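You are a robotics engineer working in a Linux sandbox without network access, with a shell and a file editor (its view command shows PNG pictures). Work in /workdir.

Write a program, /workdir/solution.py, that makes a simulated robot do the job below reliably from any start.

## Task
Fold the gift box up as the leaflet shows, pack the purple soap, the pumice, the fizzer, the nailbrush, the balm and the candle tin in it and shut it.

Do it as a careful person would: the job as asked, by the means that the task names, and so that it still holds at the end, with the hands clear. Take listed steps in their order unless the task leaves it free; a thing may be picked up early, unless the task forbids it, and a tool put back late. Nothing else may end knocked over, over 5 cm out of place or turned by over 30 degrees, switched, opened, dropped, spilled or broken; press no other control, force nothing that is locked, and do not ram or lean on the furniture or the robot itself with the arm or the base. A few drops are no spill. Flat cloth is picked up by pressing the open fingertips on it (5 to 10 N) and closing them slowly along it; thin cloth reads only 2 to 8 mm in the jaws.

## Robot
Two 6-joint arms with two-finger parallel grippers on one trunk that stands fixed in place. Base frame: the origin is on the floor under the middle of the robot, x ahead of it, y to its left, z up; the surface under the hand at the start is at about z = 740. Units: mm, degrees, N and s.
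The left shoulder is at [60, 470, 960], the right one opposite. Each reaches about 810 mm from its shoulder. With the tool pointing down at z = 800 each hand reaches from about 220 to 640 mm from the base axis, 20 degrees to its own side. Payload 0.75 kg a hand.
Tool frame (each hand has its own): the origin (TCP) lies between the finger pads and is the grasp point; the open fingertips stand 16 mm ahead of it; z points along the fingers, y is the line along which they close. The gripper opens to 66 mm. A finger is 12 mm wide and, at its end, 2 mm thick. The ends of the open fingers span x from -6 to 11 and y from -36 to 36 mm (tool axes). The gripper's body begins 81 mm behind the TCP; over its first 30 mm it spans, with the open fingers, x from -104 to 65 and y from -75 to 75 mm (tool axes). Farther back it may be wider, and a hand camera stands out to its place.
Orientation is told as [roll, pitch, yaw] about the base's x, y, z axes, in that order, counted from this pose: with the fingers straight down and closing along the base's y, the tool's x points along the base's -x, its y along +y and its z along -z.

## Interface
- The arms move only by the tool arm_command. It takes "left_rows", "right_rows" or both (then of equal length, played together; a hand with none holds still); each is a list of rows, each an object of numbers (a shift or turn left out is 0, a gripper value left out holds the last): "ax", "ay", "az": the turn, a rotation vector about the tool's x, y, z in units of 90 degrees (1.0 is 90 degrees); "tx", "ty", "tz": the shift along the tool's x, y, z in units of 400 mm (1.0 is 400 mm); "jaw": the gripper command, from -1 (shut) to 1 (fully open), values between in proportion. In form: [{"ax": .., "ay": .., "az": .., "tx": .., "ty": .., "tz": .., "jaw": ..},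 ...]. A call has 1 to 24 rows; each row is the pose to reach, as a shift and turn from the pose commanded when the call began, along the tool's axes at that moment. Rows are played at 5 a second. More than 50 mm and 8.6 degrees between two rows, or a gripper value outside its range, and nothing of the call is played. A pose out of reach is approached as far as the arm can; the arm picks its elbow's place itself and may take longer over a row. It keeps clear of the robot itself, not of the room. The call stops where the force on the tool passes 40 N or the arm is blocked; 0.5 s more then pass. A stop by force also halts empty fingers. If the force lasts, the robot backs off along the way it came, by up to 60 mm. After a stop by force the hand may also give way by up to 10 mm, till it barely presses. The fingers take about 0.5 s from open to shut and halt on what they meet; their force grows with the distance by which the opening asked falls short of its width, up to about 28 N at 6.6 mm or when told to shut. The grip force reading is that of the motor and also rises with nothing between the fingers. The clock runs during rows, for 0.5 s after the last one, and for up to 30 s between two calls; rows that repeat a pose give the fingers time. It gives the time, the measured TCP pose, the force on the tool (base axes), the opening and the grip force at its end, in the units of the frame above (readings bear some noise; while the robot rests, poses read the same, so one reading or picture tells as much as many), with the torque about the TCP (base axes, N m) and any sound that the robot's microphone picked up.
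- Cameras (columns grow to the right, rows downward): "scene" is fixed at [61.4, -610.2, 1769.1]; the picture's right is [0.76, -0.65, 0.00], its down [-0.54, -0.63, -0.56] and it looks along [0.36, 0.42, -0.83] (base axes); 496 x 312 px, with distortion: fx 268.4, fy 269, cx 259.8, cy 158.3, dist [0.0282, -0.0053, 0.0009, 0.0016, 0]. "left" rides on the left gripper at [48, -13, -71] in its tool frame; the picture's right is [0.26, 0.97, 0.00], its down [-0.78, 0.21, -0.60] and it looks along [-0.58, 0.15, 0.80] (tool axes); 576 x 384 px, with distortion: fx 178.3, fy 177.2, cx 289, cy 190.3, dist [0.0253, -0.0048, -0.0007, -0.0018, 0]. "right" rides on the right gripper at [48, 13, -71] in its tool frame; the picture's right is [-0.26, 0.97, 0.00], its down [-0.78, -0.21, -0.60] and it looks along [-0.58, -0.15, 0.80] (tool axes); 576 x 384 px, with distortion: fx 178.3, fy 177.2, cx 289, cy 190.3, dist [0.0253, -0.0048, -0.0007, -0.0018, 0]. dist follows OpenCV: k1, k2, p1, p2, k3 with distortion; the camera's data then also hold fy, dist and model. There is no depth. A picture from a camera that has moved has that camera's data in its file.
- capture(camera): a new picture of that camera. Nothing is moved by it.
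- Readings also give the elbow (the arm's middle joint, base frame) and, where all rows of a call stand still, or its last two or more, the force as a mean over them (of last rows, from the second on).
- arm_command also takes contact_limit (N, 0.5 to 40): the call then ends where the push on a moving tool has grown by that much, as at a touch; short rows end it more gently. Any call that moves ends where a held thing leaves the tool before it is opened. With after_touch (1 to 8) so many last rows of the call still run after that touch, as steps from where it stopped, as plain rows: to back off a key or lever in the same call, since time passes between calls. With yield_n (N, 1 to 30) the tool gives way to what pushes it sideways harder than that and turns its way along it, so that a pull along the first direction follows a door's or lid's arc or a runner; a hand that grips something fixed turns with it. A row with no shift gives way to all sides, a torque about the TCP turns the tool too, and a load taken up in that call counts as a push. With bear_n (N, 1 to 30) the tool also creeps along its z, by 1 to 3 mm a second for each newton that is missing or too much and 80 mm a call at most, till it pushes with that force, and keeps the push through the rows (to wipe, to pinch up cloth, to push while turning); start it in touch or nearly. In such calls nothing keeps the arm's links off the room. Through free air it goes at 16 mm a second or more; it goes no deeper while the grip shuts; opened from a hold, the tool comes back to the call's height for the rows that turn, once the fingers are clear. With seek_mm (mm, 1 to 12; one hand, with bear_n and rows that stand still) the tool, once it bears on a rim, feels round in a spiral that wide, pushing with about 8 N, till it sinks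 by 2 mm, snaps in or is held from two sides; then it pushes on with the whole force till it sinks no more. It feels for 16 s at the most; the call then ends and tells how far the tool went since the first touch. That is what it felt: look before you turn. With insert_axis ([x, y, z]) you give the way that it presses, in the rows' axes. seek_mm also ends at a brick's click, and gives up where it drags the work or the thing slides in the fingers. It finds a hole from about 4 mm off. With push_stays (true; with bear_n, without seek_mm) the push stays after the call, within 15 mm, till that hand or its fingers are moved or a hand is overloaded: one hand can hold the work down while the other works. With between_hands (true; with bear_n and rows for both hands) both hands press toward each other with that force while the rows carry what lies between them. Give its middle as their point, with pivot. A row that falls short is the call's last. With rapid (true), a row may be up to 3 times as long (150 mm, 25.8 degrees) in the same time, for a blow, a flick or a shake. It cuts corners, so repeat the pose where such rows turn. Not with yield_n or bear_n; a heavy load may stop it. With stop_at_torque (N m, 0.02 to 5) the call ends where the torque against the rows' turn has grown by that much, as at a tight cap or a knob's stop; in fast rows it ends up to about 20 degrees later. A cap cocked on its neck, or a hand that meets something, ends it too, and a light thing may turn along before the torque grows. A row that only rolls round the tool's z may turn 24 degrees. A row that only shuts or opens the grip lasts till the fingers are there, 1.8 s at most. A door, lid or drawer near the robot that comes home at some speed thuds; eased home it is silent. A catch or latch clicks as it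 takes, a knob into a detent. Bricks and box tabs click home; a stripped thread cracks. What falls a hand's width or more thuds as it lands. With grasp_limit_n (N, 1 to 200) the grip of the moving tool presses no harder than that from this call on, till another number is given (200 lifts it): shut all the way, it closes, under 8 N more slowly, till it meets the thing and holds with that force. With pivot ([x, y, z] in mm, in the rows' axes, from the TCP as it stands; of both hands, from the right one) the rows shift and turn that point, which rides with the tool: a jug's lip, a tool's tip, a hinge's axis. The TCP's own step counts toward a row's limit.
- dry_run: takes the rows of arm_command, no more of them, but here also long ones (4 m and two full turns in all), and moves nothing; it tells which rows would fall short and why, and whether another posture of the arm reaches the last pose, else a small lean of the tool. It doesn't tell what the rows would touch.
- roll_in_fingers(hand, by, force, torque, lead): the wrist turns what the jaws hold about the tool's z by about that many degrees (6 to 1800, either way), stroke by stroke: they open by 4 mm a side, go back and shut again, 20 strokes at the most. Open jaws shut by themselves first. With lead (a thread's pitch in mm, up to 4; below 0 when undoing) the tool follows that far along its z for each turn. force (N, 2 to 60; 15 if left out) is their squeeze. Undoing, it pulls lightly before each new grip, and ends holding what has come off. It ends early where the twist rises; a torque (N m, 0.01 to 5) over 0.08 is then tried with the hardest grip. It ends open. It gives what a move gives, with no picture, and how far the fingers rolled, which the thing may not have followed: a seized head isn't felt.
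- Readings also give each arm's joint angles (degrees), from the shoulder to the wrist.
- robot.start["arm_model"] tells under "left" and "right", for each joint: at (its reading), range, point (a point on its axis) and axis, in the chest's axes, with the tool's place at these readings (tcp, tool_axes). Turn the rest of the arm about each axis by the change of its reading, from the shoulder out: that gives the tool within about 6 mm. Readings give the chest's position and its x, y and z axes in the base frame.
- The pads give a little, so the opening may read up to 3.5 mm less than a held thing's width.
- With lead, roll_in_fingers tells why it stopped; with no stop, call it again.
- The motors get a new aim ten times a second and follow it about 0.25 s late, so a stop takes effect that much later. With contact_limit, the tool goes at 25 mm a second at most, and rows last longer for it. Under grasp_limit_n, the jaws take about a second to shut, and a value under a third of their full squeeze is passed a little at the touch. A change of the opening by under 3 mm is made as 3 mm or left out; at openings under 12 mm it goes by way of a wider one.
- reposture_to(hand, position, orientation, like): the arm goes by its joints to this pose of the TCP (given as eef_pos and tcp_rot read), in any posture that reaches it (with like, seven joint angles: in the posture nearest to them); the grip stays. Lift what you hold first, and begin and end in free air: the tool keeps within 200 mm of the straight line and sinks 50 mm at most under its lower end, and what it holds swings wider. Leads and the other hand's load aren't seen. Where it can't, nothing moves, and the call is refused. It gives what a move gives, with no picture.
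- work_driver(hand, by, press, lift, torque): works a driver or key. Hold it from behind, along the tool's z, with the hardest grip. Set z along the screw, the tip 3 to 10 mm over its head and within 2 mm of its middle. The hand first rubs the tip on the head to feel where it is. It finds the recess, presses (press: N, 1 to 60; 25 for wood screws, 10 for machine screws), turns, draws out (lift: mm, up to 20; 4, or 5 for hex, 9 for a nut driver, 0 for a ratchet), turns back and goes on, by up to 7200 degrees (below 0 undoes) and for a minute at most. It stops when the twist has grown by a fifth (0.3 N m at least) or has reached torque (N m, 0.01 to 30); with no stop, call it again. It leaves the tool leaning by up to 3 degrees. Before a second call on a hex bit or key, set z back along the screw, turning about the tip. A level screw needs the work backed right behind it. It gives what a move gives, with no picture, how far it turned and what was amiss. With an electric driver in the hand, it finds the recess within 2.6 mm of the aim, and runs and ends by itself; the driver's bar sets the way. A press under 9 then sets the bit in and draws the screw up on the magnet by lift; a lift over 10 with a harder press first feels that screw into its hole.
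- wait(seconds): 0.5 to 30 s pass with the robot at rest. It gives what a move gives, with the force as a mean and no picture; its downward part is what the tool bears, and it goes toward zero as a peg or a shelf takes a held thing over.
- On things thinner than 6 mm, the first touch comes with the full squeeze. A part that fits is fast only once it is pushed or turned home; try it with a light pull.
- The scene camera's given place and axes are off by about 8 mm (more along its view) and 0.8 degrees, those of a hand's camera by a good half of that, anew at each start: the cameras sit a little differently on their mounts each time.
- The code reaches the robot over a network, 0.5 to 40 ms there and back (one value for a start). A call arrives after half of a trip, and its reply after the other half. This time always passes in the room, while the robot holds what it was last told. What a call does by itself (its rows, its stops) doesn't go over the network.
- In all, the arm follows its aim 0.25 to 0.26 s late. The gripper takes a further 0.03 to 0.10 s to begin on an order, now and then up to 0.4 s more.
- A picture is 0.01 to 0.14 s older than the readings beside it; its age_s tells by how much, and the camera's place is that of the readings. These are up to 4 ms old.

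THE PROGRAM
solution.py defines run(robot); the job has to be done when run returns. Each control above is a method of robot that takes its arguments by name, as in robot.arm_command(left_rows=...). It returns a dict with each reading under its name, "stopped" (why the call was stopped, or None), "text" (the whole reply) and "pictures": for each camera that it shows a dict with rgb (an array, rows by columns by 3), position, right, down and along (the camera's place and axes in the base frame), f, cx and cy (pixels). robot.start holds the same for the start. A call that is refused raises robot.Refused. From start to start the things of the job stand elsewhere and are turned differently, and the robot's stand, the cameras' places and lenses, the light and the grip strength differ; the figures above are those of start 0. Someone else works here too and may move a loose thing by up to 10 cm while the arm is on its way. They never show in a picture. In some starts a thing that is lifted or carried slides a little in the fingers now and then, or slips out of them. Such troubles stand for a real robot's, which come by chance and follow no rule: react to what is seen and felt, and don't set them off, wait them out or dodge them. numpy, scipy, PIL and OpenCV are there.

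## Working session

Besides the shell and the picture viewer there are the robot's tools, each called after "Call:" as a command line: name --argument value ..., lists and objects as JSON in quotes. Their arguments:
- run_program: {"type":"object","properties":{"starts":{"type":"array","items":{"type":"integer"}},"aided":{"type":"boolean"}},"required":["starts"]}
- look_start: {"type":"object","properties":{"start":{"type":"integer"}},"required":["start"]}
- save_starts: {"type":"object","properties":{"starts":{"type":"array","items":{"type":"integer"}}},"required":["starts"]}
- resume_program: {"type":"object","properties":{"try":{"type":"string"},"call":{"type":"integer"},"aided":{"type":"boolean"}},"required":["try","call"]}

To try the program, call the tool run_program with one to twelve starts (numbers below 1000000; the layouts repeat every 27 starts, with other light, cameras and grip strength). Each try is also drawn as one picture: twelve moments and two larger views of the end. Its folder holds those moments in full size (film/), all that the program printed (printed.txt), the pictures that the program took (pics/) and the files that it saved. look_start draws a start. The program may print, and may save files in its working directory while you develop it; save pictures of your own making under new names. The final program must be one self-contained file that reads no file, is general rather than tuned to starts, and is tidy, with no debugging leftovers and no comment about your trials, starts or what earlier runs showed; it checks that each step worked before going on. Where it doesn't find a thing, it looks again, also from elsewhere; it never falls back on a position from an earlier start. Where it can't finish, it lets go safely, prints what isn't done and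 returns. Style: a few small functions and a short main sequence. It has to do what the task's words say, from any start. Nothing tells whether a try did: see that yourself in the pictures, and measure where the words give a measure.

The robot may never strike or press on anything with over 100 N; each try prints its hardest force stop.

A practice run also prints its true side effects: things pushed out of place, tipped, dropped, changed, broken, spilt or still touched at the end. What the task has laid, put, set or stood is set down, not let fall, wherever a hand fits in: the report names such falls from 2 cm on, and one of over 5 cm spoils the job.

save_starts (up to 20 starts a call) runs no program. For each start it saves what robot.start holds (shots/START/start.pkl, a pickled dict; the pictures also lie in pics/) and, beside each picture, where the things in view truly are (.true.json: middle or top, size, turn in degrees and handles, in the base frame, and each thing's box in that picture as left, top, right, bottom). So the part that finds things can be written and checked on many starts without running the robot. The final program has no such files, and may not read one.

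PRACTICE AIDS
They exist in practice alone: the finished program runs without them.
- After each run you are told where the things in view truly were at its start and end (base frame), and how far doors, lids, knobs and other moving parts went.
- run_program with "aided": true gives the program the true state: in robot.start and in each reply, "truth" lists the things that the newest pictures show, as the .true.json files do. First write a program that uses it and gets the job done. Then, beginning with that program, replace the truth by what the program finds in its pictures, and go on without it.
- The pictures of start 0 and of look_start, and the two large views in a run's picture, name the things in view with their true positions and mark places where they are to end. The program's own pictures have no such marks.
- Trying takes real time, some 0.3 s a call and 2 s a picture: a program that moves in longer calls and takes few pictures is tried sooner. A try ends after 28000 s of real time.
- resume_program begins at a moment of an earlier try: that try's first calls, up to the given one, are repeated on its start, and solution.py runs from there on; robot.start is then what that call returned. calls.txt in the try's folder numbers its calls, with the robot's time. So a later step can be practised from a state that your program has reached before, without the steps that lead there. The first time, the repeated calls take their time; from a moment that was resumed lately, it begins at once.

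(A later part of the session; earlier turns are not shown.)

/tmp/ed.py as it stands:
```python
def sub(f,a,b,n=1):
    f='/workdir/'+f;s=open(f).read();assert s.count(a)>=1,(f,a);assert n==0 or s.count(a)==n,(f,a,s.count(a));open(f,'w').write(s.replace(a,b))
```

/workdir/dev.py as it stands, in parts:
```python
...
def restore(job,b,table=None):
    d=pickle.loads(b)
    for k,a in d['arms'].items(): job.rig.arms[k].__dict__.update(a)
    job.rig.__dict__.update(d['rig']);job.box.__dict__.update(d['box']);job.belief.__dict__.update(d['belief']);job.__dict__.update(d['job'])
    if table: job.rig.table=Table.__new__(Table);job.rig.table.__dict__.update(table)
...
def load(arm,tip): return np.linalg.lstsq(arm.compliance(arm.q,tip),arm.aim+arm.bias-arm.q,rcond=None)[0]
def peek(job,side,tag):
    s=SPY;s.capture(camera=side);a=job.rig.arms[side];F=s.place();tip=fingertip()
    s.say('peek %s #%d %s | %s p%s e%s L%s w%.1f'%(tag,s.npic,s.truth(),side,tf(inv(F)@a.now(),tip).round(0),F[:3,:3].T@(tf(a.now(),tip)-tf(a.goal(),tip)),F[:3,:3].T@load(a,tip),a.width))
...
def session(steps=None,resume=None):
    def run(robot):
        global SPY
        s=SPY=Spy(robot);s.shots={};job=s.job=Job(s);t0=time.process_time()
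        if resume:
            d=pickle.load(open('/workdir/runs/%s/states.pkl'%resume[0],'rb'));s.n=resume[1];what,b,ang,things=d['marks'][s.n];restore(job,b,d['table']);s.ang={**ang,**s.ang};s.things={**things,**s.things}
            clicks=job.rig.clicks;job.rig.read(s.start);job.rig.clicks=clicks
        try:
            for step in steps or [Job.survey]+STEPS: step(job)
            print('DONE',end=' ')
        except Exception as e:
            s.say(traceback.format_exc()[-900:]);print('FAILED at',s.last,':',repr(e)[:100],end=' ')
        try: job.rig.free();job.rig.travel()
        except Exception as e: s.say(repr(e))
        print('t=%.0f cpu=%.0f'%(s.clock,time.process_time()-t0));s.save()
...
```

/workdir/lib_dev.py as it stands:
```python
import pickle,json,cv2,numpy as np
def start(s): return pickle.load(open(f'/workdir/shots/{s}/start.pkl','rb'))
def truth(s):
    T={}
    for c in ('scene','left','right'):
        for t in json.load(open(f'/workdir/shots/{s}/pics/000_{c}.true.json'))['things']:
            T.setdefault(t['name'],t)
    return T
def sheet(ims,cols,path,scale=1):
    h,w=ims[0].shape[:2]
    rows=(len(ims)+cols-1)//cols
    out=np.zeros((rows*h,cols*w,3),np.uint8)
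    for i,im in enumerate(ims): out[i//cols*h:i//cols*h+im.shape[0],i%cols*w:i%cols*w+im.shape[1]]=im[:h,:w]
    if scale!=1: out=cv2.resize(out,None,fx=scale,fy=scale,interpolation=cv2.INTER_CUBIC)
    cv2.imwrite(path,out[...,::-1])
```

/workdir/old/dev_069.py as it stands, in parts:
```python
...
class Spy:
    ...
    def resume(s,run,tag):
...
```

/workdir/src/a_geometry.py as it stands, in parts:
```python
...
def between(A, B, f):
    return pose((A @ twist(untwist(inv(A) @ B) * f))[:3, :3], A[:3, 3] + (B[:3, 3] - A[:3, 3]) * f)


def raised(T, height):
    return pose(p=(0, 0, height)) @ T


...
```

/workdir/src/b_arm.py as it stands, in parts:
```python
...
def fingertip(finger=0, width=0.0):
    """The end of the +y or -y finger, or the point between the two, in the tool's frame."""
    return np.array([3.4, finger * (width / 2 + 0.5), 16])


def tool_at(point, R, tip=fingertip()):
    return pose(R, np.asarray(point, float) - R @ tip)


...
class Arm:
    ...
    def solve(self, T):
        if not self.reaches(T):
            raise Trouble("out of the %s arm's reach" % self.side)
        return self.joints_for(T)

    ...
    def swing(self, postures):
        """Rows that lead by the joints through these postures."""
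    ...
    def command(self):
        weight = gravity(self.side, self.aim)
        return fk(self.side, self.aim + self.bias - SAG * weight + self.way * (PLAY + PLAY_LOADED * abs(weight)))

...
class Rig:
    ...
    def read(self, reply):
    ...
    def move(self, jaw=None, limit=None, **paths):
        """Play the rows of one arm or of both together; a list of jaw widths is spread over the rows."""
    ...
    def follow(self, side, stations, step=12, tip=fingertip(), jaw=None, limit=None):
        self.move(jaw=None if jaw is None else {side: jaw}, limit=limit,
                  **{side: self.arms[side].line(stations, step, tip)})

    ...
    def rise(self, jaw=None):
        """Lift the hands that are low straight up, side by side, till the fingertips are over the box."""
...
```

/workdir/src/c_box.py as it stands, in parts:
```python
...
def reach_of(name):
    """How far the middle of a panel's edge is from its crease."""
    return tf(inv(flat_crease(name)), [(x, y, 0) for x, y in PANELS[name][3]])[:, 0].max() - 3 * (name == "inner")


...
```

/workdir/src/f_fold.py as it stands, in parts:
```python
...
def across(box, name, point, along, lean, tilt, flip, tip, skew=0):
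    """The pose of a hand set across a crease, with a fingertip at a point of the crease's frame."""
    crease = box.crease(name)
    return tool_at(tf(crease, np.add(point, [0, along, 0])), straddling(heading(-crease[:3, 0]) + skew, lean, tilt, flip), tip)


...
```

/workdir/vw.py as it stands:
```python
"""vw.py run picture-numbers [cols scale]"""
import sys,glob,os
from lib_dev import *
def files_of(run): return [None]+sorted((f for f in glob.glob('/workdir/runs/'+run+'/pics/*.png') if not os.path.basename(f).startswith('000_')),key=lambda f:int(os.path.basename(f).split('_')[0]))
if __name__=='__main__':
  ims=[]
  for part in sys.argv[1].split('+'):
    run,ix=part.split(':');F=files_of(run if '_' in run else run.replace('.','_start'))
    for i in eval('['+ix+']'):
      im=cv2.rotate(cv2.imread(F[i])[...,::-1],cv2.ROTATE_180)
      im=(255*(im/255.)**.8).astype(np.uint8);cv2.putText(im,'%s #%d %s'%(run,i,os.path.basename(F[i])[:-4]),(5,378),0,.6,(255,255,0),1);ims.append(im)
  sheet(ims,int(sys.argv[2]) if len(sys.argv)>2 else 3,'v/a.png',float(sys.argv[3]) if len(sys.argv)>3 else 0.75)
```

View /workdir/v/a.png

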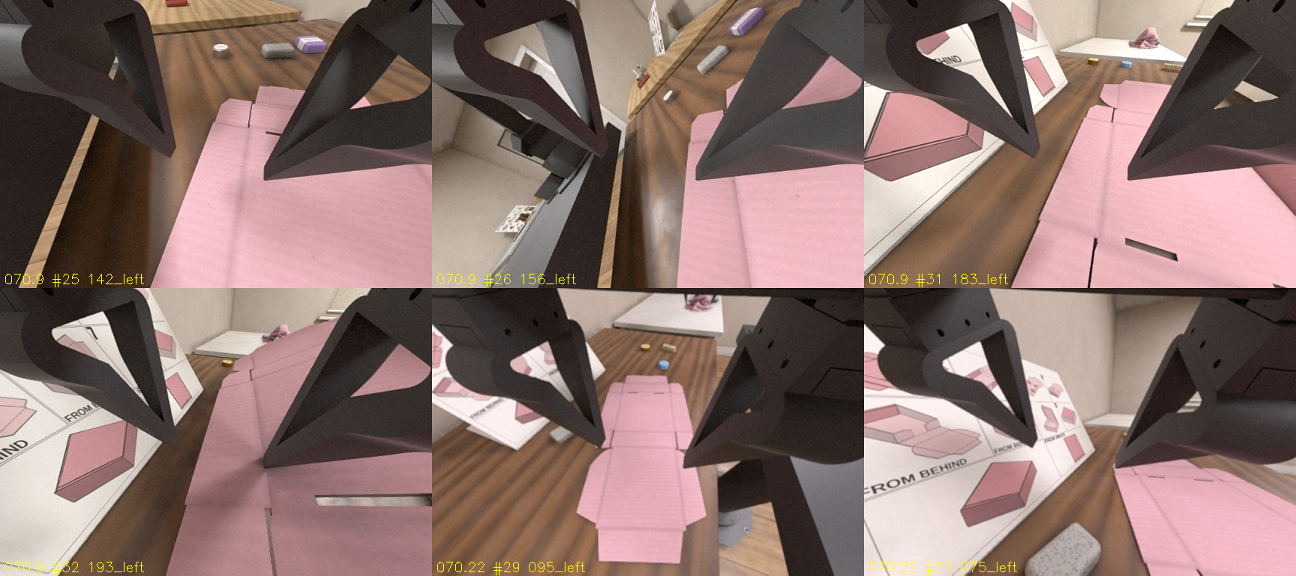

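```bash
cd /workdir; ls runs/070_start9/film; python3 - <<'E'
import pickle,numpy as np
np.set_printoptions(precision=0,suppress=True,linewidth=200)
L=pickle.load(open('runs/070_start9/log.pkl','rb'))
for n,name,a,r in L['trace']:
    if 119<=n<=129 or 155<=n<=163: print(n,name[:3],r['clock'],np.array(r['left_eef_pos']),np.array(r['left_tcp_rot']),'F',np.array(r['left_ft_force']),'w',r['left_width'],r['left_finger_force'])
E
```

```text
00_0s.png
01_19s.png
02_34s.png
03_59s.png
04_76s.png
05_94s.png
06_119s.png
07_141s.png
08_168s.png
09_200s.png
10_239s.png
11_269s.png
119 arm 164.9 [302. 213. 757.] [-1. -0. 61.] F [ 1.  1. 22.] w 65.8 0.1
120 arm 165.9 [302. 213. 757.] [-1. -0. 61.] F [ 6. -4. 15.] w 65.2 0.1
121 arm 167.6 [301. 212. 758.] [ 1. -0. 61.] F [-4.  5. 24.] w 53.8 11.6
122 arm 170.3 [305. 209. 765.] [14.  0. 61.] F [-8.  6. 23.] w 53.2 12.3
123 arm 172.4 [310. 206. 772.] [26.  0. 61.] F [-7.  5. 21.] w 52.6 10.7
124 arm 174.6 [314. 203. 776.] [39.  0. 60.] F [-9.  6. 20.] w 47.6 12.7
125 arm 176.8 [320. 200. 778.] [51.  0. 60.] F [-9.  7. 18.] w 47.3 12.3
126 arm 177.6 [320. 200. 784.] [52.  1. 60.] F [ 1. -1. -2.] w 59.6 0.1
127 arm 178.9 [320. 200. 784.] [52.  1. 60.] F [-0.  1.  4.] w 65.2 0.2
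128 arm 180.5 [358. 179. 818.] [52.  0. 60.] F [-7.  5.  1.] w 65.8 0.1
129 arm 181.9 [360. 178. 856.] [51.  0. 60.] F [ 8. -7. -3.] w 65.8 0.0
155 arm 221.4 [520. 135. 759.] [ -5. -11. -90.] F [ 0. -1. 17.] w 65.2 0.0
156 arm 222.3 [519. 136. 759.] [ -5. -11. -91.] F [10. -9.  8.] w 66.1 0.9
157 arm 223.9 [517. 137. 759.] [ -3. -11. -90.] F [ 8. -6. 12.] w 58.8 11.4
158 arm 226.2 [511. 139. 763.] [ 10. -11. -92.] F [10. -4. 15.] w 57.7 11.2
159 arm 228.5 [508. 141. 765.] [ 22. -10. -94.] F [ 5.  2. 14.] w 45.9 0.0
160 arm 230.6 [504. 144. 766.] [ 35.  -8. -96.] F [ 7. -4. 10.] w 35.3 0.1
161 arm 233.4 [519. 137. 808.] [ -2. -11. -90.] F [-7.  4.  0.] w 66.1 0.1
162 arm 234.7 [518. 137. 868.] [ -2. -11. -90.] F [ 2. -1. -5.] w 66.1 0.0
```

```bash
cd /workdir; python3 - <<'E'
from lib_dev import *
ims=[cv2.imread('runs/070_start9/film/'+f)[...,::-1] for f in ('09_200s.png','10_239s.png','11_269s.png')];print(ims[0].shape)
sheet(ims,3,'v/a.png',1300/3/ims[0].shape[1])
E
```

```text
(400, 640, 3)
```

View /workdir/v/a.png

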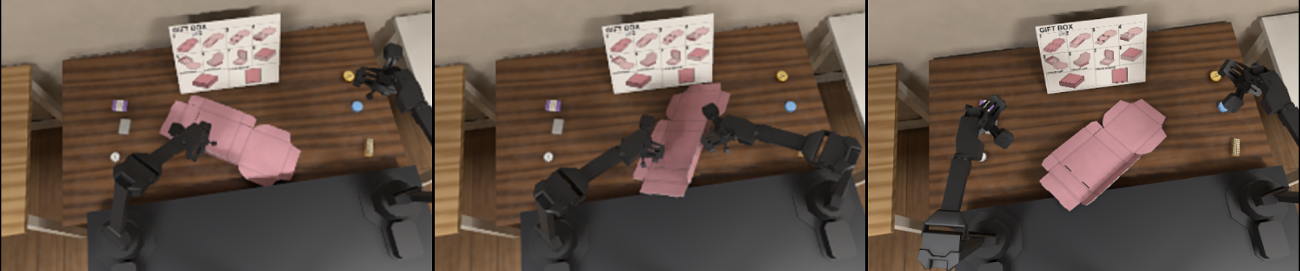

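```bash
cd /workdir; grep -h "lever" runs/070_start{12,18,19,26}/log.txt | cut -c1-100; echo 26; sed -n '/back ear+/,$p' runs/070_start26/log.txt | grep -v "score\|fit check" | cut -c1-135 | head -42
```

```text
 124  168 lever side- right (0,0,1) level 2.7 lean 48 w 47.4 drift -6.8 trim 0.0
 150  212 lever side+ right (-30,-12,-1) level 1.1 lean 24 w 36.3 drift -9.5 trim 0.0
 159  228 lever side+ right (-30,-12,-1) level 1.5 lean 48 w 47.4 drift -13.2 trim 0.0
 230  374 lever inner right (0,0,1) level 1.7 lean 48 w 45.9 drift -7.7 trim 0.0
 440  725 lever flap left (0,0,1) level 1.2 lean 48 w 39.6 drift -4.6 trim 0.0
 471  778 lever wing+ left (0,0,1) level -0.1 lean 24 w 27.8 drift -7.2 trim 0.0
 480  794 lever wing+ left (0,0,1) level 0.1 lean 48 w 39.6 drift -10.4 trim 0.0
 512  840 lever wing- left (0,0,-1) level 0.5 lean 48 w 39.6 drift -4.6 trim 0.0
 141  190 lever side+ right (0,0,-1) level 1.5 lean 24 w 38.8 drift -8.8 trim 0.0
 150  207 lever side+ right (0,0,-1) level 1.8 lean 48 w 47.2 drift -11.8 trim 0.0
 180  259 lever side- right (0,0,1) level 2.2 lean 48 w 47.2 drift -5.8 trim 0.0
 255  419 lever inner right (0,0,1) level 2.5 lean 48 w 45.8 drift -7.3 trim 0.0
 126  169 lever side- right (0,0,-1) level 1.0 lean 48 w 47.1 drift -7.4 trim 0.0
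 154  216 lever side+ right (-30,-12,-1) level -1.5 lean 36 w 35.3 drift -12.6 trim 0.0
 170  244 lever side+ right (-30,-12,-1) level -0.2 lean 48 w 46.7 drift -13.8 trim 0.0
 248  398 lever inner right (0,0,1) level 0.7 lean 48 w 49.4 drift -7.8 trim 0.0
 431  720 lever flap left (0,0,1) level 1.6 lean 48 w 39.5 drift -2.8 trim 0.0
 462  773 lever wing+ left (0,0,1) level 2.2 lean 24 w 27.4 drift -11.3 trim 0.0
 471  789 lever wing+ left (0,0,1) level 1.8 lean 48 w 39.5 drift -11.4 trim 0.0
 503  834 lever wing- left (0,0,-1) level 0.9 lean 48 w 39.9 drift -5.5 trim 0.0
 104  136 lever side+ right (30,24,-1) level 4.3 lean 48 w 47.5 drift -6.8 trim 0.0
 136  193 lever side- left (60,12,1) level 1.2 lean 24 w 36.0 drift -9.7 trim 0.0
 145  211 lever side- left (60,12,1) level 1.4 lean 48 w 46.8 drift -13.1 trim 0.0
 263  436 lever inner left (0,0,1) level 1.8 lean 48 w 46.0 drift -5.8 trim 0.0
26
 285  463 == fold in the back ear+ | box (395,58,-179) inner=16 s+=90 s-=88
 285  463 right gap 20 room 30 22
 297  490 ear back ear+ right 1 w 0.0
 302  498 fit review #74 l BAD (30, 16) err(-3,-12,-4) s+=90~2.2/84 be+=0~9.4/6 fe+=0~0.1/-33 fe-=0~0.1/-14
 303  498 fit review #75 r ok (52, 24) err(3,-3,-0) s+=90~2.2/84 be+=0~9.4/6 fe+=0~0.1/-33 fe-=0~0.1/-14
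 307  506 fit review #76 l BAD (60, 45) err(3,-3,-0) s+=90~2.2/84 be+=0~9.4/6 fe+=0~0.1/-33
 308  506 fit review #77 r ok (70, 7) err(4,-3,-0) s+=90~2.2/84 be+=90~9.4/6 fe+=0~0.1/-33
 311  510 fit review #78 l ok (57, 19) err(4,-4,-1) be+=45~9.4/6? fe+=0~0.1/-33 fe-=0~0.1/-14
 312  510 fit review #79 r ok (77, 19) err(4,-3,-0) be+=90~9.4/6? fe+=0~0.1/-33 fe-=0~0.1/-14
 315  515 fit review #80 l BAD (6, 5) err(4,-3,-0) be+=90~9.4/6? fe+=0~0.1/-33 fe-=0~0.1/-14
 316  515 fit review #81 r ok (22, 0) err(4,-3,-0) be+=90~9.4/6? fe+=0~0.1/-33 fe-=0~0.1/-14
 319  520 fit review #82 l ok (51, 15) err(4,-3,-0) be+=90~9.4/6 fe+=0~0.1/-33 fe-=0~0.1/-14
 320  520 fit review #83 r BAD (48, 32) err(4,-3,-0) be+=90~9.4/6 fe+=0~0.1/-33
 323  526 fit review #84 l ok (27, 11) err(5,-3,-1) be+=90~9.4/6 fe+=0~0.1/-33
 324  526 fit review #85 r ok (45, 6) err(5,-3,-1) be+=90~9.4/6 fe+=0~0.1/-33
 328  533 fit review #86 l ok (55, 15) err(5,-3,-1) be+=90~9.4/6? fe+=0~0.1/-33 fe-=0~0.1/-14
 329  533 fit review #87 r ok (56, 17) err(5,-3,-1) be+=45~9.4/6? fe+=0~0.1/-33 fe-=0~0.1/-14
 329  533 == fold in the back ear+ | box (403,67,-177) inner=17 s+=85 be+=45 s-=87
 329  533 right gap 20 room 30 22
 341  562 ear back ear+ right 1 w 0.0
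 346  570 fit review #90 l BAD (28, 18) err(6,-5,-1) be+=45~13.3/6 fe+=0~0.1/-33 fe-=0~0.1/-14
 347  570 fit review #91 r BAD (61, 33) err(6,-5,-1) be+=45~13.3/6 fe+=0~0.1/-33 fe-=0~0.1/-14
 351  578 fit review #92 l BAD (65, 40) err(6,-5,-1) be+=45~13.3/6 fe+=0~0.1/-33
 352  578 fit review #93 r ok (70, 7) err(6,-3,-1) be+=90~13.3/6 fe+=0~0.1/-33
 355  582 fit review #94 l ok (63, 13) err(5,-4,-0) be+=90~13.3/6? fe+=0~0.1/-33 fe-=0~0.1/-14
 356  582 fit review #95 r ok (76, 20) err(5,-3,-0) be+=90~13.3/6? fe+=0~0.1/-33 fe-=0~0.1/-14
 359  586 fit review #96 l BAD (6, 5) err(5,-3,-0) be+=90~13.3/6? fe+=0~0.1/-33 fe-=0~0.1/-14
 360  586 fit review #97 r ok (22, 0) err(5,-3,-0) be+=90~13.3/6? fe+=0~0.1/-33 fe-=0~0.1/-14
 363  592 fit review #98 l ok (51, 14) err(5,-3,-0) be+=45~13.3/6 fe+=0~0.1/-33 fe-=0~0.1/-14
 364  592 fit review #99 r BAD (47, 32) err(5,-3,-0) be+=45~13.3/6 fe+=0~0.1/-33
 367  597 fit review #100 l ok (28, 11) err(6,-3,-1) be+=45~13.3/6 fe+=0~0.1/-33
 368  597 fit review #101 r ok (45, 6) err(6,-3,-1) be+=90~13.3/6 fe+=0~0.1/-33
 372  604 fit review #102 l ok (55, 15) err(6,-3,-0) be+=90~13.3/6? fe+=0~0.1/-33 fe-=0~0.1/-14
 373  604 fit review #103 r ok (56, 17) err(6,-3,-0) be+=45~13.3/6? fe+=0~0.1/-33 fe-=0~0.1/-14
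 373  604 == fold in the back ear+ | box (403,69,-176) inner=17 s+=84 be+=45 s-=87
 373  604 right gap 20 room 30 22
 385  636 ear back ear+ right 1 w 2.1
 390  645 fit review #106 l BAD (27, 17) err(9,-4,-1) be+=7~9.0/89 fe+=0~0.1/-33 fe-=0~0.1/-13
 391  645 fit review #107 r BAD (60, 33) err(9,-4,-1) be+=7~9.0/89 fe+=0~0.1/-33 fe-=0~0.1/-13
 395  653 fit review #108 l BAD (63, 45) err(9,-4,-1) be+=7~9.0/89 fe+=0~0.1/-33
 396  653 fit review #109 r ok (71, 8) err(6,-3,-1) be+=90~9.0/89 fe+=0~0.1/-33
 399  657 fit review #110 l ok (61, 13) err(6,-4,-1) be+=90~9.0/89? fe+=0~0.1/-33 fe-=0~0.1/-13
```

```bash
cd /workdir; for s in 26 12 18 19; do echo == $s; sed -n '/== prise/,/back ear/p' runs/070_start$s/log.txt | grep "==\|ironed\|stand\|[bf]e[+-]=" | sed 's/| box//; s/fit review//; s/err([^)]*)//; s/(.*, [0-9]*) //' | cut -c1-120 | awk '{k=$0; sub(/^ *[0-9]+ +[0-9]+ +#[0-9]+ . (ok|BAD)/,"",k); if(k!=p)print; p=k}' | tail -14; done; python3 - <<'E'
import pickle,numpy as np
np.set_printoptions(precision=0,suppress=True,linewidth=200)
L=pickle.load(open('runs/070_start18/log.pkl','rb'))
for n,name,a,r in L['trace']:
    if 136<=n<=151 and name[0]=='a': print(n,np.array(r['right_eef_pos']),np.array(r['right_tcp_rot']),'F',np.array(r['right_ft_force']),'w',r['right_width'],r['right_finger_force'])
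E
```

```text
== 26
 249  413  #58 l BAD  be+=0~0.1/-32 fe+=0~0.1/-33 s-=81~8.1/87?
 250  413  #59 r ok  be+=0~0.1/-32 fe+=0~0.1/-33 s-=88~2.0/87?
 253  417  #60 l ok  fe+=0~0.1/-33 s-=87~1.1/87? fe-=0~0.1/-14
 253  417 == fold up the inner  (396,69,-179) s+=90 s-=87
 256  422 fit check #61 l ok  inner=-1~1.6/-0 fe+=0~0.1/-33 fe-=0~0.1/-14
 266  440  #62 l ok  inner=19~4.2/18 fe+=0~0.1/-33 fe-=0~0.1/-14
 269  444  #63 l BAD  inner=19~4.2/18? be+=0~0.1/-32 fe+=0~0.1/-33
 270  444  #64 r ok  inner=19~3.9/18? be+=0~0.1/-32 fe+=0~0.1/-33
 273  448  #65 l ok  inner=17~2.7/18 fe+=0~0.1/-33 fe-=0~0.1/-14
 274  448  #66 r ok  inner=17~2.4/18 fe+=0~0.1/-33 fe-=0~0.1/-14
 281  458  #69 l ok  inner=17~2.3/18 be+=0~0.1/-32 fe+=0~0.1/-33 fe-=0~0.1/-14
 282  458  #70 r BAD  inner=17~2.3/18 fe+=0~0.1/-33 fe-=0~0.1/-14
 285  463  #71 l ok  inner=16~1.9/18 be+=0~0.1/-32 fe+=0~0.1/-33
 285  463 == fold in the back ear+  (395,58,-179) inner=16 s+=90 s-=88
== 12
 213  346  #42 r ok  fe+=0~0.1/-12 s-=91~7.9/89 be-=0~0.1/-22 fe-=0~0.1/-22
 216  351  #43 l ok  s-=112~3.2/89 be-=0~0.1/-22 fe-=0~0.1/-22
 220  355  #45 l ok  fe+=0~0.1/-12 s-=90~1.7/89? fe-=0~0.1/-22
 220  355 == fold up the inner  (391,-66,1) s+=87 s-=90
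 223  360 fit check #46 r BAD  inner=-0~2.0/-0 fe+=0~0.1/-12 fe-=0~0.1/-22
 233  378  #47 r BAD  inner=-0~9.2/18 fe+=0~0.1/-12 fe-=0~0.1/-22
 236  384  #48 l ok  inner=-0~9.2/18? be-=0~0.1/-22 fe-=0~0.1/-22
 240  388  #50 l ok  inner=16~3.7/18 fe+=0~0.1/-12 fe-=0~0.1/-22
 241  388  #51 r ok  inner=18~2.7/18 fe+=0~0.1/-12 fe-=0~0.1/-22
 244  392  #52 l ok  inner=18~2.6/18 fe+=0~0.1/-12 fe-=0~0.1/-22
 248  397  #54 l ok  inner=20~2.4/18 fe+=0~0.1/-12 fe-=0~0.1/-22
 252  403  #56 l ok  inner=20~2.3/18 be-=0~0.1/-22 fe-=0~0.1/-22
 257  410  #58 l ok  inner=19~1.9/18 fe+=0~0.1/-12 fe-=0~0.1/-22
 257  410 == fold in the back ear+  (390,-57,2) inner=19 s+=87 s-=89
== 18
 241  397  #44 l ok  s-=114~3.1/88 be-=-0~0.1/-20 fe-=0~0.1/-19
 245  401  #46 l ok  fe+=0~0.1/-13 s-=89~1.4/88? fe-=0~0.1/-19
 245  401 == fold up the inner  (388,-60,-2) s+=87 s-=89
 248  406 fit check #47 r BAD  inner=-0~2.0/-0 fe+=0~0.1/-13 fe-=0~0.1/-19
 258  423  #48 r BAD  inner=-0~9.2/17 fe+=0~0.1/-13 fe-=0~0.1/-19
 261  430  #49 l ok  inner=-0~9.2/17? be-=-0~0.1/-20 fe-=0~0.1/-19
 265  434  #51 l ok  inner=17~3.8/17 fe+=0~0.1/-13 fe-=0~0.1/-19
 266  434  #52 r ok  inner=17~2.8/17 fe+=0~0.1/-13 fe-=0~0.1/-19
 269  438  #53 l ok  inner=17~2.7/17 fe+=0~0.1/-13 fe-=0~0.1/-19
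 273  443  #55 l ok  inner=19~2.5/17 fe+=0~0.1/-13 be-=-0~0.1/-20 fe-=0~0.1/-19
 274  443  #56 r ok  inner=19~2.4/17 fe+=0~0.1/-13 be-=-0~0.1/-20 fe-=0~0.1/-19
 277  448  #57 l ok  inner=19~2.4/17 be-=-0~0.1/-20 fe-=0~0.1/-19
 282  455  #59 l ok  inner=19~2.1/17 fe+=0~0.1/-13 fe-=0~0.1/-19
 283  455 == fold in the back ear+  (387,-51,-1) inner=19 s+=86 s-=89
== 19
 234  375  #48 l ok  s-=77~9.1/88 be-=0~0.1/-17 fe-=0~0.1/-17
 238  380  #50 l ok  fe+=0~0.1/-11 s-=88~1.5/88? fe-=0~0.1/-17
 238  380 == fold up the inner  (385,-59,1) s+=87 s-=88
 241  384 fit check #51 r BAD  inner=-0~2.0/-0 fe+=0~0.1/-11 fe-=0~0.1/-17
 251  403  #52 r ok  inner=12~4.9/19 fe+=0~0.1/-11 fe-=0~0.1/-17
 254  409  #53 l ok  inner=12~4.2/19? be-=0~0.1/-17 fe-=0~0.1/-17
 258  413  #55 l ok  inner=15~3.0/19 fe+=0~0.1/-11 fe-=0~0.1/-17
 259  413  #56 r ok  inner=16~2.4/19 fe+=0~0.1/-11 fe-=0~0.1/-17
 262  417  #57 l ok  inner=20~2.3/19 fe+=0~0.1/-11 fe-=0~0.1/-17
 266  422  #59 l ok  inner=19~2.2/19 fe+=0~0.1/-11 be-=0~0.1/-17 fe-=0~0.1/-17
 267  422  #60 r ok  inner=20~2.1/19 fe+=0~0.1/-11 be-=0~0.1/-17 fe-=0~0.1/-17
 270  428  #61 l ok  inner=20~2.1/19 be-=0~0.1/-17 fe-=0~0.1/-17
 271  428  #62 r ok  inner=19~1.8/19 be-=0~0.1/-17 fe-=0~0.1/-17
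 271  428 == fold in the back ear+  (385,-51,1) inner=19 s+=86 s-=88
137 [ 454. -178.  756.] [-1.  0. 65.] F [-3. -0. 19.] w 65.5 0.2
138 [ 453. -178.  756.] [-1.  0. 66.] F [ 5.  4. 10.] w 65.8 0.1
139 [ 453. -179.  757.] [-3.  0. 66.] F [ 6.  3. 13.] w 55.3 12.6
140 [ 448. -172.  766.] [-15.  -1.  66.] F [ 9.  1. 15.] w 54.6 10.5
141 [ 437. -162.  769.] [-26.  -2.  66.] F [6. 2. 9.] w 38.8 0.0
142 [ 456. -178.  808.] [-4. -0. 64.] F [-5. -5.  1.] w 65.8 0.1
144 [ 446. -171.  756.] [-1.  0. 64.] F [-4. -1. 20.] w 65.5 0.0
145 [ 445. -171.  756.] [-1.  0. 65.] F [ 7.  8. 12.] w 65.8 0.1
146 [ 446. -172.  757.] [-3.  0. 65.] F [ 6.  6. 14.] w 52.8 12.5
147 [ 440. -165.  765.] [-15.  -1.  65.] F [ 8.  1. 12.] w 50.4 11.1
148 [ 433. -158.  771.] [-26.  -2.  65.] F [ 7.  0. 10.] w 47.6 12.2
149 [ 426. -150.  774.] [-38.  -2.  66.] F [ 5. -1. 21.] w 47.6 11.6
150 [ 419. -144.  776.] [-50.  -2.  66.] F [ 2. -5. 23.] w 47.2 10.4
151 [ 448. -171.  808.] [-4. -0. 64.] F [-5. -4.  2.] w 66.1 0.0
```

```bash
cd /workdir; for s in 18 19 12; do echo == $s; sed -n '/== roll/,/== fold up the flap/p' runs/070_start$s/log.txt | grep -v "score\| fit " | sed 's/ be[+-]=[0-9]*//g; s/ s[+-]=[0-9]*//g; s/ w[+-]=[0-9]*//g;s/ lid=[-0-9]*//; s/ flap=[-0-9]*//' | cut -c1-165 | grep -v "tuck [12][69]\|tuck 21\|gap" | head -$([ $s = 18 ] && echo 26 || echo 16) ; done
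```

```text
== 18
 374  647 == roll the front wall | box (353,20,-2) inner=15 fe+=90 fe-=90
 374  647 no room the two hands find no room
 381  661 stand side- left (0,0,1,22) level 0.0 w 1.8
 392  679 == roll the front wall | box (398,-47,0) inner=15 fe+=89 fe-=90
 392  679 roll right (28,0,-1,13) (-1,38,-20,1)
 402  697 stand inner right (28,0,-1,13) level -1.2 w 1.8
 407  711 peek lifted #86 (403,-44,1) tilt1 front=54 rim=3 fe+=90 inner=60 | right p[  18. -109.   83.] e[-1.1 -1.7 -2.4] L[2.  2.  0.9] w1.8
 410  714 peek let go #87 (403,-43,1) front=26 fe+=90 inner=63 | right p[  17. -144.   66.] e[-1.4  1.2  0.1] L[ 0.7  0.  -0.3] w65.8
 413  722 peek scooped #88 (403,-43,1) front=89 fe+=90 inner=63 fe-=90 | right p[ 18. -78.  67.] e[-1.5  2.6  0.1] L[-2.5  0.8  1.7] w65.8
 419  729 slip stopped in row 4 (right hand): the held thing left the tool; the commanded pose is now the measured one
 421  731 slip stopped in row 4 (right hand): the held thing left the tool; the commanded pose is now the measured one
 422  731 peek tuck 243 #92 (403,-43,1) front=90 rim=17 fe+=90 inner=131 fe-=90 | right p[ 18. -83.  31.] e[-2.   4.8  4.7] L[ 3.5  6.5 -8.7] w21.0
 424  733 peek tuck 270 #93 (403,-37,1) front=90 rim=44 fe+=90 inner=126 fe-=90 | right p[ 18. -87.  27.] e[-1.6 10.   7.6] L[ 0.3  3.6 -7.8] w12.2
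 426  735 peek squeezed #94 (403,-35,1) front=91 rim=57 fe+=90 inner=122 fe-=90 | right p[ 18. -90.  26.] e[-1.7  9.6  5.9] L[-1.2  2.3 -5.5] w8.0
 433  748 TROUBLE a move fell short
 445  767 ! heard: thud
 469  796 == roll the front wall | box (415,-366,-3) front=35 rim=5 inner=70 fe+=89 fe-=90
 469  796 no room the two hands find no room
 475  810 stand side- right (0,0,1,22) level 0.0 w 1.8
 489  834 == roll the front wall | box (397,-44,-0) front=26 rim=20 inner=90 fe+=89 fe-=89
 489  834 roll right (28,0,-1,22) (-1,38,-20,1)
 489  834 TROUBLE out of the left arm's reach
 491  834 == roll the front wall | box (396,-43,-0) front=51 rim=29 inner=89 fe+=89 fe-=89
 491  834 no room the two hands find no room
 498  849 stand side- left (0,0,1,22) level 0.0 w 1.8
 509  866 == roll the front wall | box (399,-46,0) front=50 rim=23 inner=86 fe+=89 fe-=89
== 19
 353  597 == roll the front wall | box (361,23,-1) inner=15 fe+=88 fe-=89
 353  597 no room the two hands find no room
 360  612 stand side- left (0,0,1,22) level 0.0 w 1.9
 365  619 == roll the front wall | box (395,-43,0) inner=15 fe+=88 fe-=89
 365  619 roll right (28,0,-1,13) (-1,38,-20,1)
 375  635 stand inner right (28,0,-1,13) level -3.0 w 1.9
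 380  648 peek lifted #83 (399,-38,0) tilt1 front=55 rim=2 inner=59 fe+=88 | right p[  22. -110.   82.] e[-0.6 -1.7 -2.5] L[1.2 1.4 1.3] w1.9
 383  652 peek let go #84 (399,-37,0) front=27 inner=63 fe+=88 | right p[  21. -145.   65.] e[-1.2  0.6  0.7] L[ 1.3  0.6 -1.5] w66.1
 386  659 peek scooped #85 (399,-37,0) fe-=90 front=90 inner=63 | right p[ 21. -80.  66.] e[-1.4  2.   1. ] L[ 0.7  4.4 -0.8] w66.1
 395  667 peek tuck 243 #89 (399,-37,0) fe-=90 front=90 rim=16 inner=130 | right p[ 22. -85.  30.] e[-0.8  4.7  6.3] L[ 2.8  6.2 -9.6] w21.3
 397  669 peek tuck 270 #90 (399,-36,0) fe-=90 front=90 rim=38 inner=126 | right p[ 22. -89.  28.] e[-0.5  4.6  9.6] L[  5.4  10.2 -14.3] w14.8
 399  670 peek squeezed #91 (400,-36,1) fe-=90 front=91 rim=53 inner=124 | right p[ 20. -91.  26.] e[0.6 2.6 8.3] L[  5.4  10.5 -13.2] w9.1
 409  687 peek on rim #94 (400,-36,1) fe-=90 front=90 rim=60 inner=119 | left p[-72. -88.  53.] e[ 0.4  1.8 -2.9] L[  0.4  -1.4 -21.5] w0.0
 410  688 ! heard: click, click
 414  692 peek eased #95 (401,-37,-1) fe-=90 front=90 rim=87 inner=93 | left p[-70. -88.  51.] e[ 0.   3.  -5.5] L[ -0.2  -0.2 -20.5] w0.0
 419  698 == fold up the flap | box (388,-44,-1) front=94 rim=48 inner=112 fe+=87 fe-=89
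== 12
 357  586 == roll the front wall | box (376,35,1) inner=16 fe+=89 fe-=92
 357  586 no room the two hands find no room
 366  602 stand side- left (0,0,1,22) level 0.0 w 1.9
 371  610 == roll the front wall | box (400,-44,0) inner=16 fe+=89 fe-=92
 371  610 roll right (28,0,-1,14) (-1,38,-20,1)
 381  630 stand inner right (28,0,-1,14) level -0.3 w 1.9
 386  643 peek lifted #88 (397,-40,0) tilt1 front=51 rim=3 inner=62 fe+=90 | right p[  28. -110.   82.] e[-0.1 -4.2 -4.2] L[1.4 2.4 2.1] w1.9
 389  647 peek let go #89 (396,-40,0) front=25 inner=61 fe+=90 | right p[  29. -140.   67.] e[-0.2  2.   0.6] L[-0.9 -1.3  0.5] w65.9
 392  654 peek scooped #90 (398,-39,1) front=75 inner=61 fe+=90 | right p[ 30. -85.  67.] e[ 4.  -5.7 -1.5] L[-1.2  5.5  1. ] w65.9
 401  663 peek tuck 243 #94 (399,-38,2) front=84 inner=127 fe+=89 | right p[ 26. -82.  40.] e[ 2.6  5.7 13.2] L[  4.6   8.  -15.9] w26.6
 403  665 peek tuck 270 #95 (400,-38,2) tilt1 front=91 rim=21 inner=138 fe+=90 | right p[ 27. -84.  33.] e[ 4.7  7.  12.3] L[ -0.4   4.8 -11.4] w14.8
 405  667 peek squeezed #96 (400,-38,2) tilt1 front=91 rim=35 inner=132 fe+=90 | right p[ 27. -85.  32.] e[ 4.7  5.8 11.2] L[ -0.4   5.  -10.9] w12.6
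 415  684 peek on rim #99 (400,-39,2) tilt1 fe-=-42 front=90 rim=59 inner=120 fe+=90 | left p[-71. -82.  57.] e[-0.9  1.6  1.2] L[  4.1  -9.2 -26.2] w0.0
 417  686 ! heard: click, click
 420  690 peek eased #100 (400,-40,2) tilt1 fe-=-43 front=89 rim=86 inner=93 fe+=90 | left p[-71. -82.  54.] e[-1.1  1.5 -2.3] L[  1.8  -4.1 -22.5] w0.0
 430  706 == fold up the flap | box (399,-38,2) front=92 rim=91 inner=91 fe+=89 fe-=92
```

```bash
cd /workdir; sed -n '/== fold up the wing+/,$p' runs/070_start19/log.txt | grep -v "score" | sed 's/ [bf]e[+-]=[-0-9~./?]*//g; s/ s[+-]=[0-9]*//g; s/ front=[-0-9~./?]*//; s/ rim=[-0-9~./?]*//; s/ inner=[-0-9~./?]*//' | cut -c1-130 | sed -n '12,28p'; echo == 12;  sed -n '/== fold up the flap/,$p' runs/070_start12/log.txt | grep -v "score\| fit " | sed 's/ [bf]e[+-]=[-0-9~./?]*//g; s/ s[+-]=[0-9]*//g; s/ front=[-0-9~./?]*//; s/ rim=[-0-9~./?]*//; s/ inner=[-0-9~./?]*//; s/ z75. tilt0//' | cut -c1-140 | tail -52
```

```text
 486  806 fit review #113 r BAD (0, 1) err(-7,-4,0) w+=20~2.6/25
 489  811 fit review #114 l ok (81, 17) err(-6,-4,0) w+=20~2.5/25?
 490  811 fit review #115 r ok (61, 13) err(-6,-4,0) w+=20~2.4/25?
 493  816 fit review #116 l ok (78, 3) err(-6,-4,0) w+=22~1.8/25?
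 493  816 == fold up the wing- | box (380,-57,0) flap=78 w+=22
 496  821 fit check #117 l ok (63, 14) err(-5,-4,1) w-=-0~1.8/1
 503  834 lever wing- left (0,0,-1) level 0.9 lean 48 w 39.9 drift -5.5 trim 0.0
 506  839 fit review #118 l BAD BAFFLED (26, 93) err(6,-6,-0) tilt59 w-=-0~9.2/22
 509  843 fit review #119 l BAD BAFFLED (2, 105) err(-180,-187,-70) tilt65 w-=-0~9.2/22
 510  843 fit review #120 r BAD BAFFLED (0, 105) err(-180,-187,-70) tilt65 w-=-0~9.2/22
 513  847 fit review #121 l BAD BAFFLED (0, 94) err(-119,-75,-3) tilt65 w-=-0~9.2/22
 514  847 fit review #122 r BAD BAFFLED (0, 61) err(-119,-75,-3) tilt65 w-=-0~9.2/22
 517  851 fit review #123 l BAD BAFFLED (0, 42) err(-141,-459,-70) tilt65 w-=-0~9.2/22
 518  851 fit review #124 r BAD (0, 1) err(-141,-459,-70) tilt65 w-=-0~9.2/22
 521  856 fit review #125 l BAD BAFFLED (1, 94) err(122,-25,-33) tilt86 w-=-0~9.2/22
 522  856 fit review #126 r BAD BAFFLED (0, 76) err(122,-25,-33) tilt86 w-=-0~9.2/22
 525  861 fit review #127 l BAD BAFFLED (1, 70) err(-165,-251,-135) tilt77 lid=0~0.1/13 w-=-0~9.2/22
== 12
 548  910 stand wing- left (0,0,-1,14) level 0.6 w 1.9
 554  924 == fold up the wing- | box (382,-45,3) flap=77 w+=92 w-=78
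 558  939 ironed wing- left (0,0,1) [-39.9  -1.5  15.7]
 564  948 == raise the back wall | box (384,-47,2) flap=78 w+=92 w-=92
 564  948 left gap 23 room 30 23
 593 1012 == pack pumice | box (384,-52,4) back=32 flap=78 w+=92 w-=90
 593 1012 no room no hand gets there
 601 1028 stand side- right (0,0,1,22) level 0.0 w 1.9
 610 1044 == pack pumice | box (403,-1,-3) back=31 flap=78 w+=92 w-=91
 613 1051 spot pumice ok 0.88 (338,487,117) #143 true (338,487,-63)
 619 1059 take pumice left (-90,0,0) level 0.3 w 41.1
 627 1072 set pumice left 2 short 3.2 w 41.1
 631 1077 spot pumice ok 0.81 (449,41,90) #145 true (451,41,-93)
 632 1082 == pack purple soap | box (409,-3,-3) back=31 flap=78 w+=92 w-=90
 635 1086 spot purple soap ok 0.76 (623,490,144) #146 true (623,491,147)
 641 1094 take purple soap left (-90,0,0) level -1.8 w 43.3
 649 1109 set purple soap left 2 short 2.5 w 43.3
 653 1113 spot purple soap ok 0.82 (401,37,90) #148 true (401,35,89)
 654 1118 == pack balm | box (411,-3,-3) back=31 flap=78 w+=92 w-=90
 658 1126 spot balm ok 0.89 (480,490,0) #149 true (479,491,-79) z749 tilt0
 664 1134 take balm left (150,0,0) level -0.4 w 0.0
 665 1136 TROUBLE the balm is not in the hand
 671 1143 spot balm ok 0.62 (557,502,0) #150 true (558,505,-80) z749 tilt0
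 671 1143 == pack balm | box (411,-3,-3) back=31 flap=78 w+=92 w-=90
 673 1147 spot balm ok 0.88 (560,503,0) #151 true (558,505,-80) z749 tilt0
 679 1155 take balm left (0,0,0) level -0.8 w 38.5
 688 1173 set balm left 2 short 5.8 w 38.5
 692 1177 spot balm ok 0.59 (361,44,0) #153 true (359,44,-174)
 694 1186 == pack nailbrush | box (411,-3,-3) back=31 flap=78 w+=92 w-=90
 697 1192 spot nailbrush ok 0.84 (381,-512,48) #154 true (387,-510,-133)
 703 1199 take nailbrush right (90,0,0) level 0.4 w 29.2
 711 1210 set nailbrush right 2 short 5.6 w 29.2
 715 1214 spot nailbrush ok 0.81 (409,-34,87) #156 true (410,-32,-92)
 716 1216 == pack candle tin | box (410,-2,-3) back=31 flap=78 w+=92 w-=90
 720 1224 spot candle tin ok 0.80 (575,-466,0) #157 true (580,-466,105) z749 tilt0
 726 1232 take candle tin right (0,0,0) level -1.2 w 48.5
 734 1246 set candle tin right 2 short 8.4 w 48.5
 738 1250 spot candle tin ok 0.80 (366,-34,0) #159 true (366,-33,11)
 739 1255 == pack fizzer | box (412,-1,-3) back=31 flap=77 w+=92 w-=90
 742 1260 spot fizzer ok 0.84 (279,-495,0) #160 true (282,-496,72) z749 tilt0
 748 1268 take fizzer right (30,0,0) level 0.6 w 42.5
 756 1282 set fizzer right 2 short 3.8 w 42.5
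 760 1286 spot fizzer ok 0.82 (453,-38,0) #162 true (457,-39,147)
 761 1291 == shut the lid | box (411,0,-3) back=31 flap=77 w+=92 w-=90
 761 1291 left gap 16 room 30 30
 769 1311 peek 140 #164 (411,-3,-3) lid=46 w-=90 flap=78 w+=92 | right p[ -5. -80.  55.] e[-4.   0.9 -0.4] L[  3.3   3.5 -14.6] w0.0
 772 1314 peek 161 #165 (411,-2,-3) lid=67 w-=90 flap=78 w+=92 | right p[  -4. -105.   80.] e[-2.7  1.   0. ] L[ 0.3 -0.3 -1.2] w0.0
 774 1316 peek flap in #166 (412,-3,-2) lid=67 w-=90 flap=111 w+=92 | right p[ -1. -70.  75.] e[ 2.2 -7.  -6.8] L[1.1 3.8 2.8] w0.0
 776 1319 peek 173 #167 (413,-3,-2) lid=83 w-=90 flap=131 w+=92 | right p[ -1. -66.  64.] e[ 3.4 -3.2 -1.1] L[-0.6  1.   0.7] w0.0
 776 1319 lid short by 4.0
 781 1325 peek pressed #168 (413,-3,-2) lid=94 w-=90 flap=86 w+=92 | right p[  -8. -122.   77.] e[-2.5  0.3  2. ] L[ 1.3  0.8 -4.1] w0.0
 781 1325 lid short by -8.0
```

```bash
cd /workdir; python3 vw.py 070.19:117,118,120 3 0.75; python3 - <<'E'
import pickle,numpy as np
np.set_printoptions(precision=0,suppress=True,linewidth=200)
for run,a0,a1 in (('19',498,505),('12',507,514)):
  L=pickle.load(open('runs/070_start%s/log.pkl'%run,'rb'))
  for n,name,a,r in L['trace']:
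    if a0<=n<=a1 and name[0]=='a': print(n,np.array(r['left_eef_pos']),np.array(r['left_tcp_rot']),'F',np.array(r['left_ft_force']),'w',r['left_width'],r['left_finger_force'])
E
```

```text
498 [280. 182. 756.] [  6.   1. -98.] F [ 3. -2.  8.] w 55.9 0.1
499 [280. 183. 756.] [  4.   1. -98.] F [-4.  5. 24.] w 47.1 12.8
500 [286. 187. 759.] [ -9.   1. -98.] F [-9.  4. 23.] w 46.7 9.8
501 [291. 190. 761.] [-21.   0. -97.] F [-8.  2. 20.] w 46.0 11.0
502 [292. 191. 760.] [-33.   0. -97.] F [-10.   1.  19.] w 40.3 13.1
503 [297. 192. 760.] [-45.   0. -96.] F [-11.   2.  20.] w 39.9 11.9
504 [284. 182. 808.] [  3.   1. -98.] F [ 3. -6. -4.] w 65.7 0.1
505 [285. 185. 865.] [  4.   2. -97.] F [ 1. -1. -3.] w 65.7 0.1
507 [268. 198. 758.] [  3.   0. -85.] F [ 4. -3. 13.] w 55.5 0.0
508 [268. 197. 759.] [  1.   0. -86.] F [-4.  7. 26.] w 45.1 12.6
509 [272. 197. 764.] [-12.   1. -86.] F [-8.  3. 20.] w 44.8 10.8
510 [275. 196. 768.] [-24.   1. -86.] F [-8.  2. 22.] w 40.3 13.0
511 [280. 196. 770.] [-36.   1. -86.] F [-8.  0. 16.] w 40.0 11.9
512 [286. 196. 772.] [-48.   2. -87.] F [-9.  0. 20.] w 39.6 11.1
513 [269. 196. 810.] [ -0.   0. -85.] F [ 3. -5. -2.] w 65.5 0.0
514 [271. 194. 868.] [  0.  -0. -85.] F [ 0. -1. -5.] w 65.5 0.1
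```

View /workdir/v/a.png

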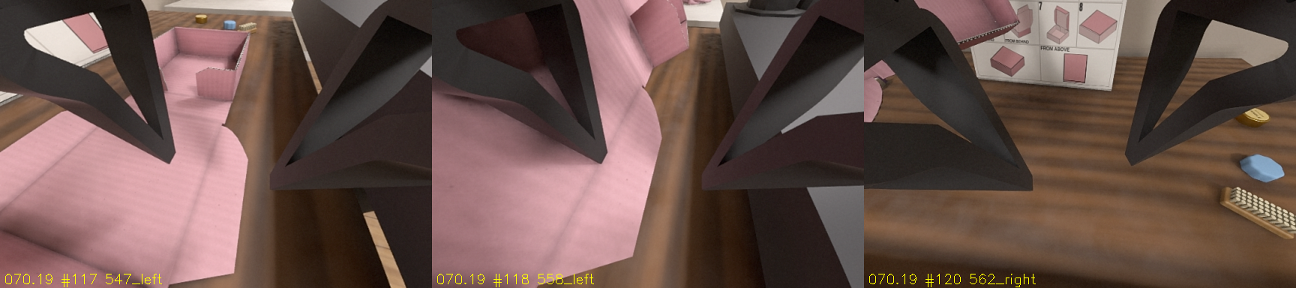

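```bash
cd /workdir; cp -r src old/src_070; python3 - <<'E'
exec(open('/tmp/ed.py').read())
sub('dev.py',"s.n=resume[1];what,b,ang,things=d['marks'][s.n];restore(job,b,d['table'])","s.n=resume[1];what,b,ang,things=d['marks'][max(k for k in d['marks'] if k<=s.n)];restore(job,b,d['table'])")
sub('dev.py',"            clicks=job.rig.clicks;","""            if s.n not in d['marks']:
                for n,_,A,_ in pickle.load(open('/workdir/runs/%s/log.pkl'%resume[0],'rb'))['trace']:
                    for k,a in job.rig.arms.items():
                        if n<=s.n: a.aim,a.bias,a.offset,a.flex=A[k].reshape(4,6);a.told=a.command();a.jaw=s.start[k+'_width']
            clicks=job.rig.clicks;""")
E
cat > solution.py <<'E'
exec(open('/workdir/dev.py').read())
def body(job):
    rig,box=job.rig,job.box;name='side-';way=(60,12,1);side='left';level=1.2
    def grip(lean): return across(box,name,(-6,0,0),way[0],lean,*way[1:],fingertip(-way[2],reach_of(name)+6))
    T=tool_at((400,-110,830),rz(90)@ry(-35)@DOWN)
    rig.move(jaw={'right':OPEN},right=rig.arms['right'].swing([rig.arms['right'].solve(raised(T,60))]));rig.follow('right',[T])
    peek(job,'right','a');tip=fingertip(-1,57)
    A,B=raised(grip(28),level+3),raised(grip(0),50)
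    rig.follow(side,[A],12,tip,OPEN,200);peek(job,'right','b')
    for f in (.25,.5,1): rig.follow(side,[between(A,B,f)]);peek(job,'right','c')
    rig.rise();peek(job,'right','d')
run=session([body],('070_start9',160))
E
```

```text
(no output)
```

Call:
resume_program --try "070_start9" --call 160 --aided true

```text
start 9: the program crashed; ended at 231 s after 0 calls; force stops 1, the hardest at 40 N; side effects: gift box is still touched; gift box left side is still touched; picture: runs/071_start9/film.png
truly, at the start (base frame, mm): gift box middle [394.0, 148.0, 741.0], turned 150.0 degrees; purple soap middle [615.0, 486.0, 750.0], turned -102.0 degrees; gift box inside top [393.0, 146.0, 743.0], turned 150.0 degrees; pumice middle [519.0, 473.0, 750.0], turned -13.0 degrees; fizzer middle [464.0, -285.0, 749.0], turned 152.0 degrees; nailbrush middle [241.0, -308.0, 751.0], turned -153.0 degrees; balm middle [713.0, 289.0, 749.0], turned -41.0 degrees; candle tin middle [337.0, -308.0, 749.0], turned -41.0 degrees; gift box lid middle [281.0, -52.0, 741.0], turned to 0.0 degrees (shut 90.0, open 0.0); gift box left lid wing middle [368.0, -105.0, 741.0], turned to 0.0 degrees (shut 90.0, open 0.0); gift box lid flap middle [228.0, -145.0, 741.0], turned to 0.0 degrees (shut 90.0, open 0.0); gift box right front ear middle [354.0, 305.0, 741.0], turned to -0.0 degrees (shut 90.0, open 0.0); gift box right lid wing middle [190.0, -4.0, 741.0], turned to 0.0 degrees (shut 90.0, open 0.0); gift box right side middle [296.0, 203.0, 741.0], turned to 0.0 degrees (shut 90.0, open 0.0); gift box back wall middle [336.0, 46.0, 741.0], turned to -0.0 degrees (shut 90.0, open 0.0); gift box front wall middle [451.0, 250.0, 741.0], turned to -0.0 degrees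 (shut 90.0, open 0.0)
truly, at the end (base frame, mm): gift box middle [402.0, 74.0, 742.0], turned -180.0 degrees; purple soap middle [615.0, 486.0, 750.0], turned -102.0 degrees; gift box inside top [402.0, 72.0, 743.0], turned -180.0 degrees; pumice middle [519.0, 473.0, 750.0], turned -13.0 degrees; fizzer middle [468.0, -487.0, 749.0], turned 125.0 degrees; nailbrush middle [289.0, -489.0, 751.0], turned 163.0 degrees; balm middle [394.0, 516.0, 749.0], turned -17.0 degrees; candle tin middle [608.0, -487.0, 749.0], turned -73.0 degrees; gift box left front ear middle [513.0, 193.0, 744.0], turned to 0.2 degrees (shut 90.0, open 0.0); gift box left side middle [514.0, 75.0, 744.0], turned to 5.7 degrees (shut 90.0, open 0.0); gift box front wall middle [401.0, 191.0, 742.0], turned to 0.5 degrees (shut 90.0, open 0.0); gift box wall top middle [401.0, 220.0, 742.0], turned to -0.1 degrees (shut 90.0, open 0.0); gift box inner wall middle [401.0, 249.0, 742.0], turned to -0.0 degrees (shut 90.0, open 0.0); gift box left back ear middle [515.0, -42.0, 744.0], turned to 0.4 degrees (shut 90.0, open 0.0); gift box back wall middle [403.0, -43.0, 742.0], turned to 0.0 degrees (shut 90.0, open 0.0); gift box right front ear middle [298.0, 191.0, 761.0], turned to -0.2 degrees (shut 90.0, open 0.0)
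truly, parts that move: gift box lid turns from 90 (shut) to 0 (open) degrees: 0 at the start, 0 to 0 on the way, 0 at the end; gift box left lid wing turns from 90 (shut) to 0 (open) degrees: 0 at the start, 0 to 0 on the way, 0 at the end; gift box lid flap turns from 90 (shut) to 0 (open) degrees: 0 at the start, 0 to 0 on the way, 0 at the end; gift box right front ear turns from 90 (shut) to 0 (open) degrees: -0 at the start, -0.2 to 0.1 on the way, -0.2 at the end; gift box right lid wing turns from 90 (shut) to 0 (open) degrees: 0 at the start, 0 to 0.1 on the way, 0.1 at the end; gift box right side turns from 90 (shut) to 0 (open) degrees: 0 at the start, 0 to 88.5 on the way, 49.1 at the end; gift box back wall turns from 90 (shut) to 0 (open) degrees: -0 at the start, -1.5 to 0.4 on the way, 0 at the end; gift box front wall turns from 90 (shut) to 0 (open) degrees: -0 at the start, -0.3 to 0.7 on the way, 0.5 at the end
Traceback (most recent call last):
  File "<string>", line 87, in run
  File "/workdir/src/e_look.py", line 20, in __init__
    self.rig, self.box = Rig(robot), Box(on_table(0, 0, 0))
                         ~~~^^^^^^^
  File "/workdir/src/b_arm.py", line 204, in __init__
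    arm.seat = inv(arm.measured) @ camera_pose(robot.start["pictures"][side])
                                               ~~~~~~~~~~~~~~~~~~~~~~~^^^^^^
KeyError: 'left'
```

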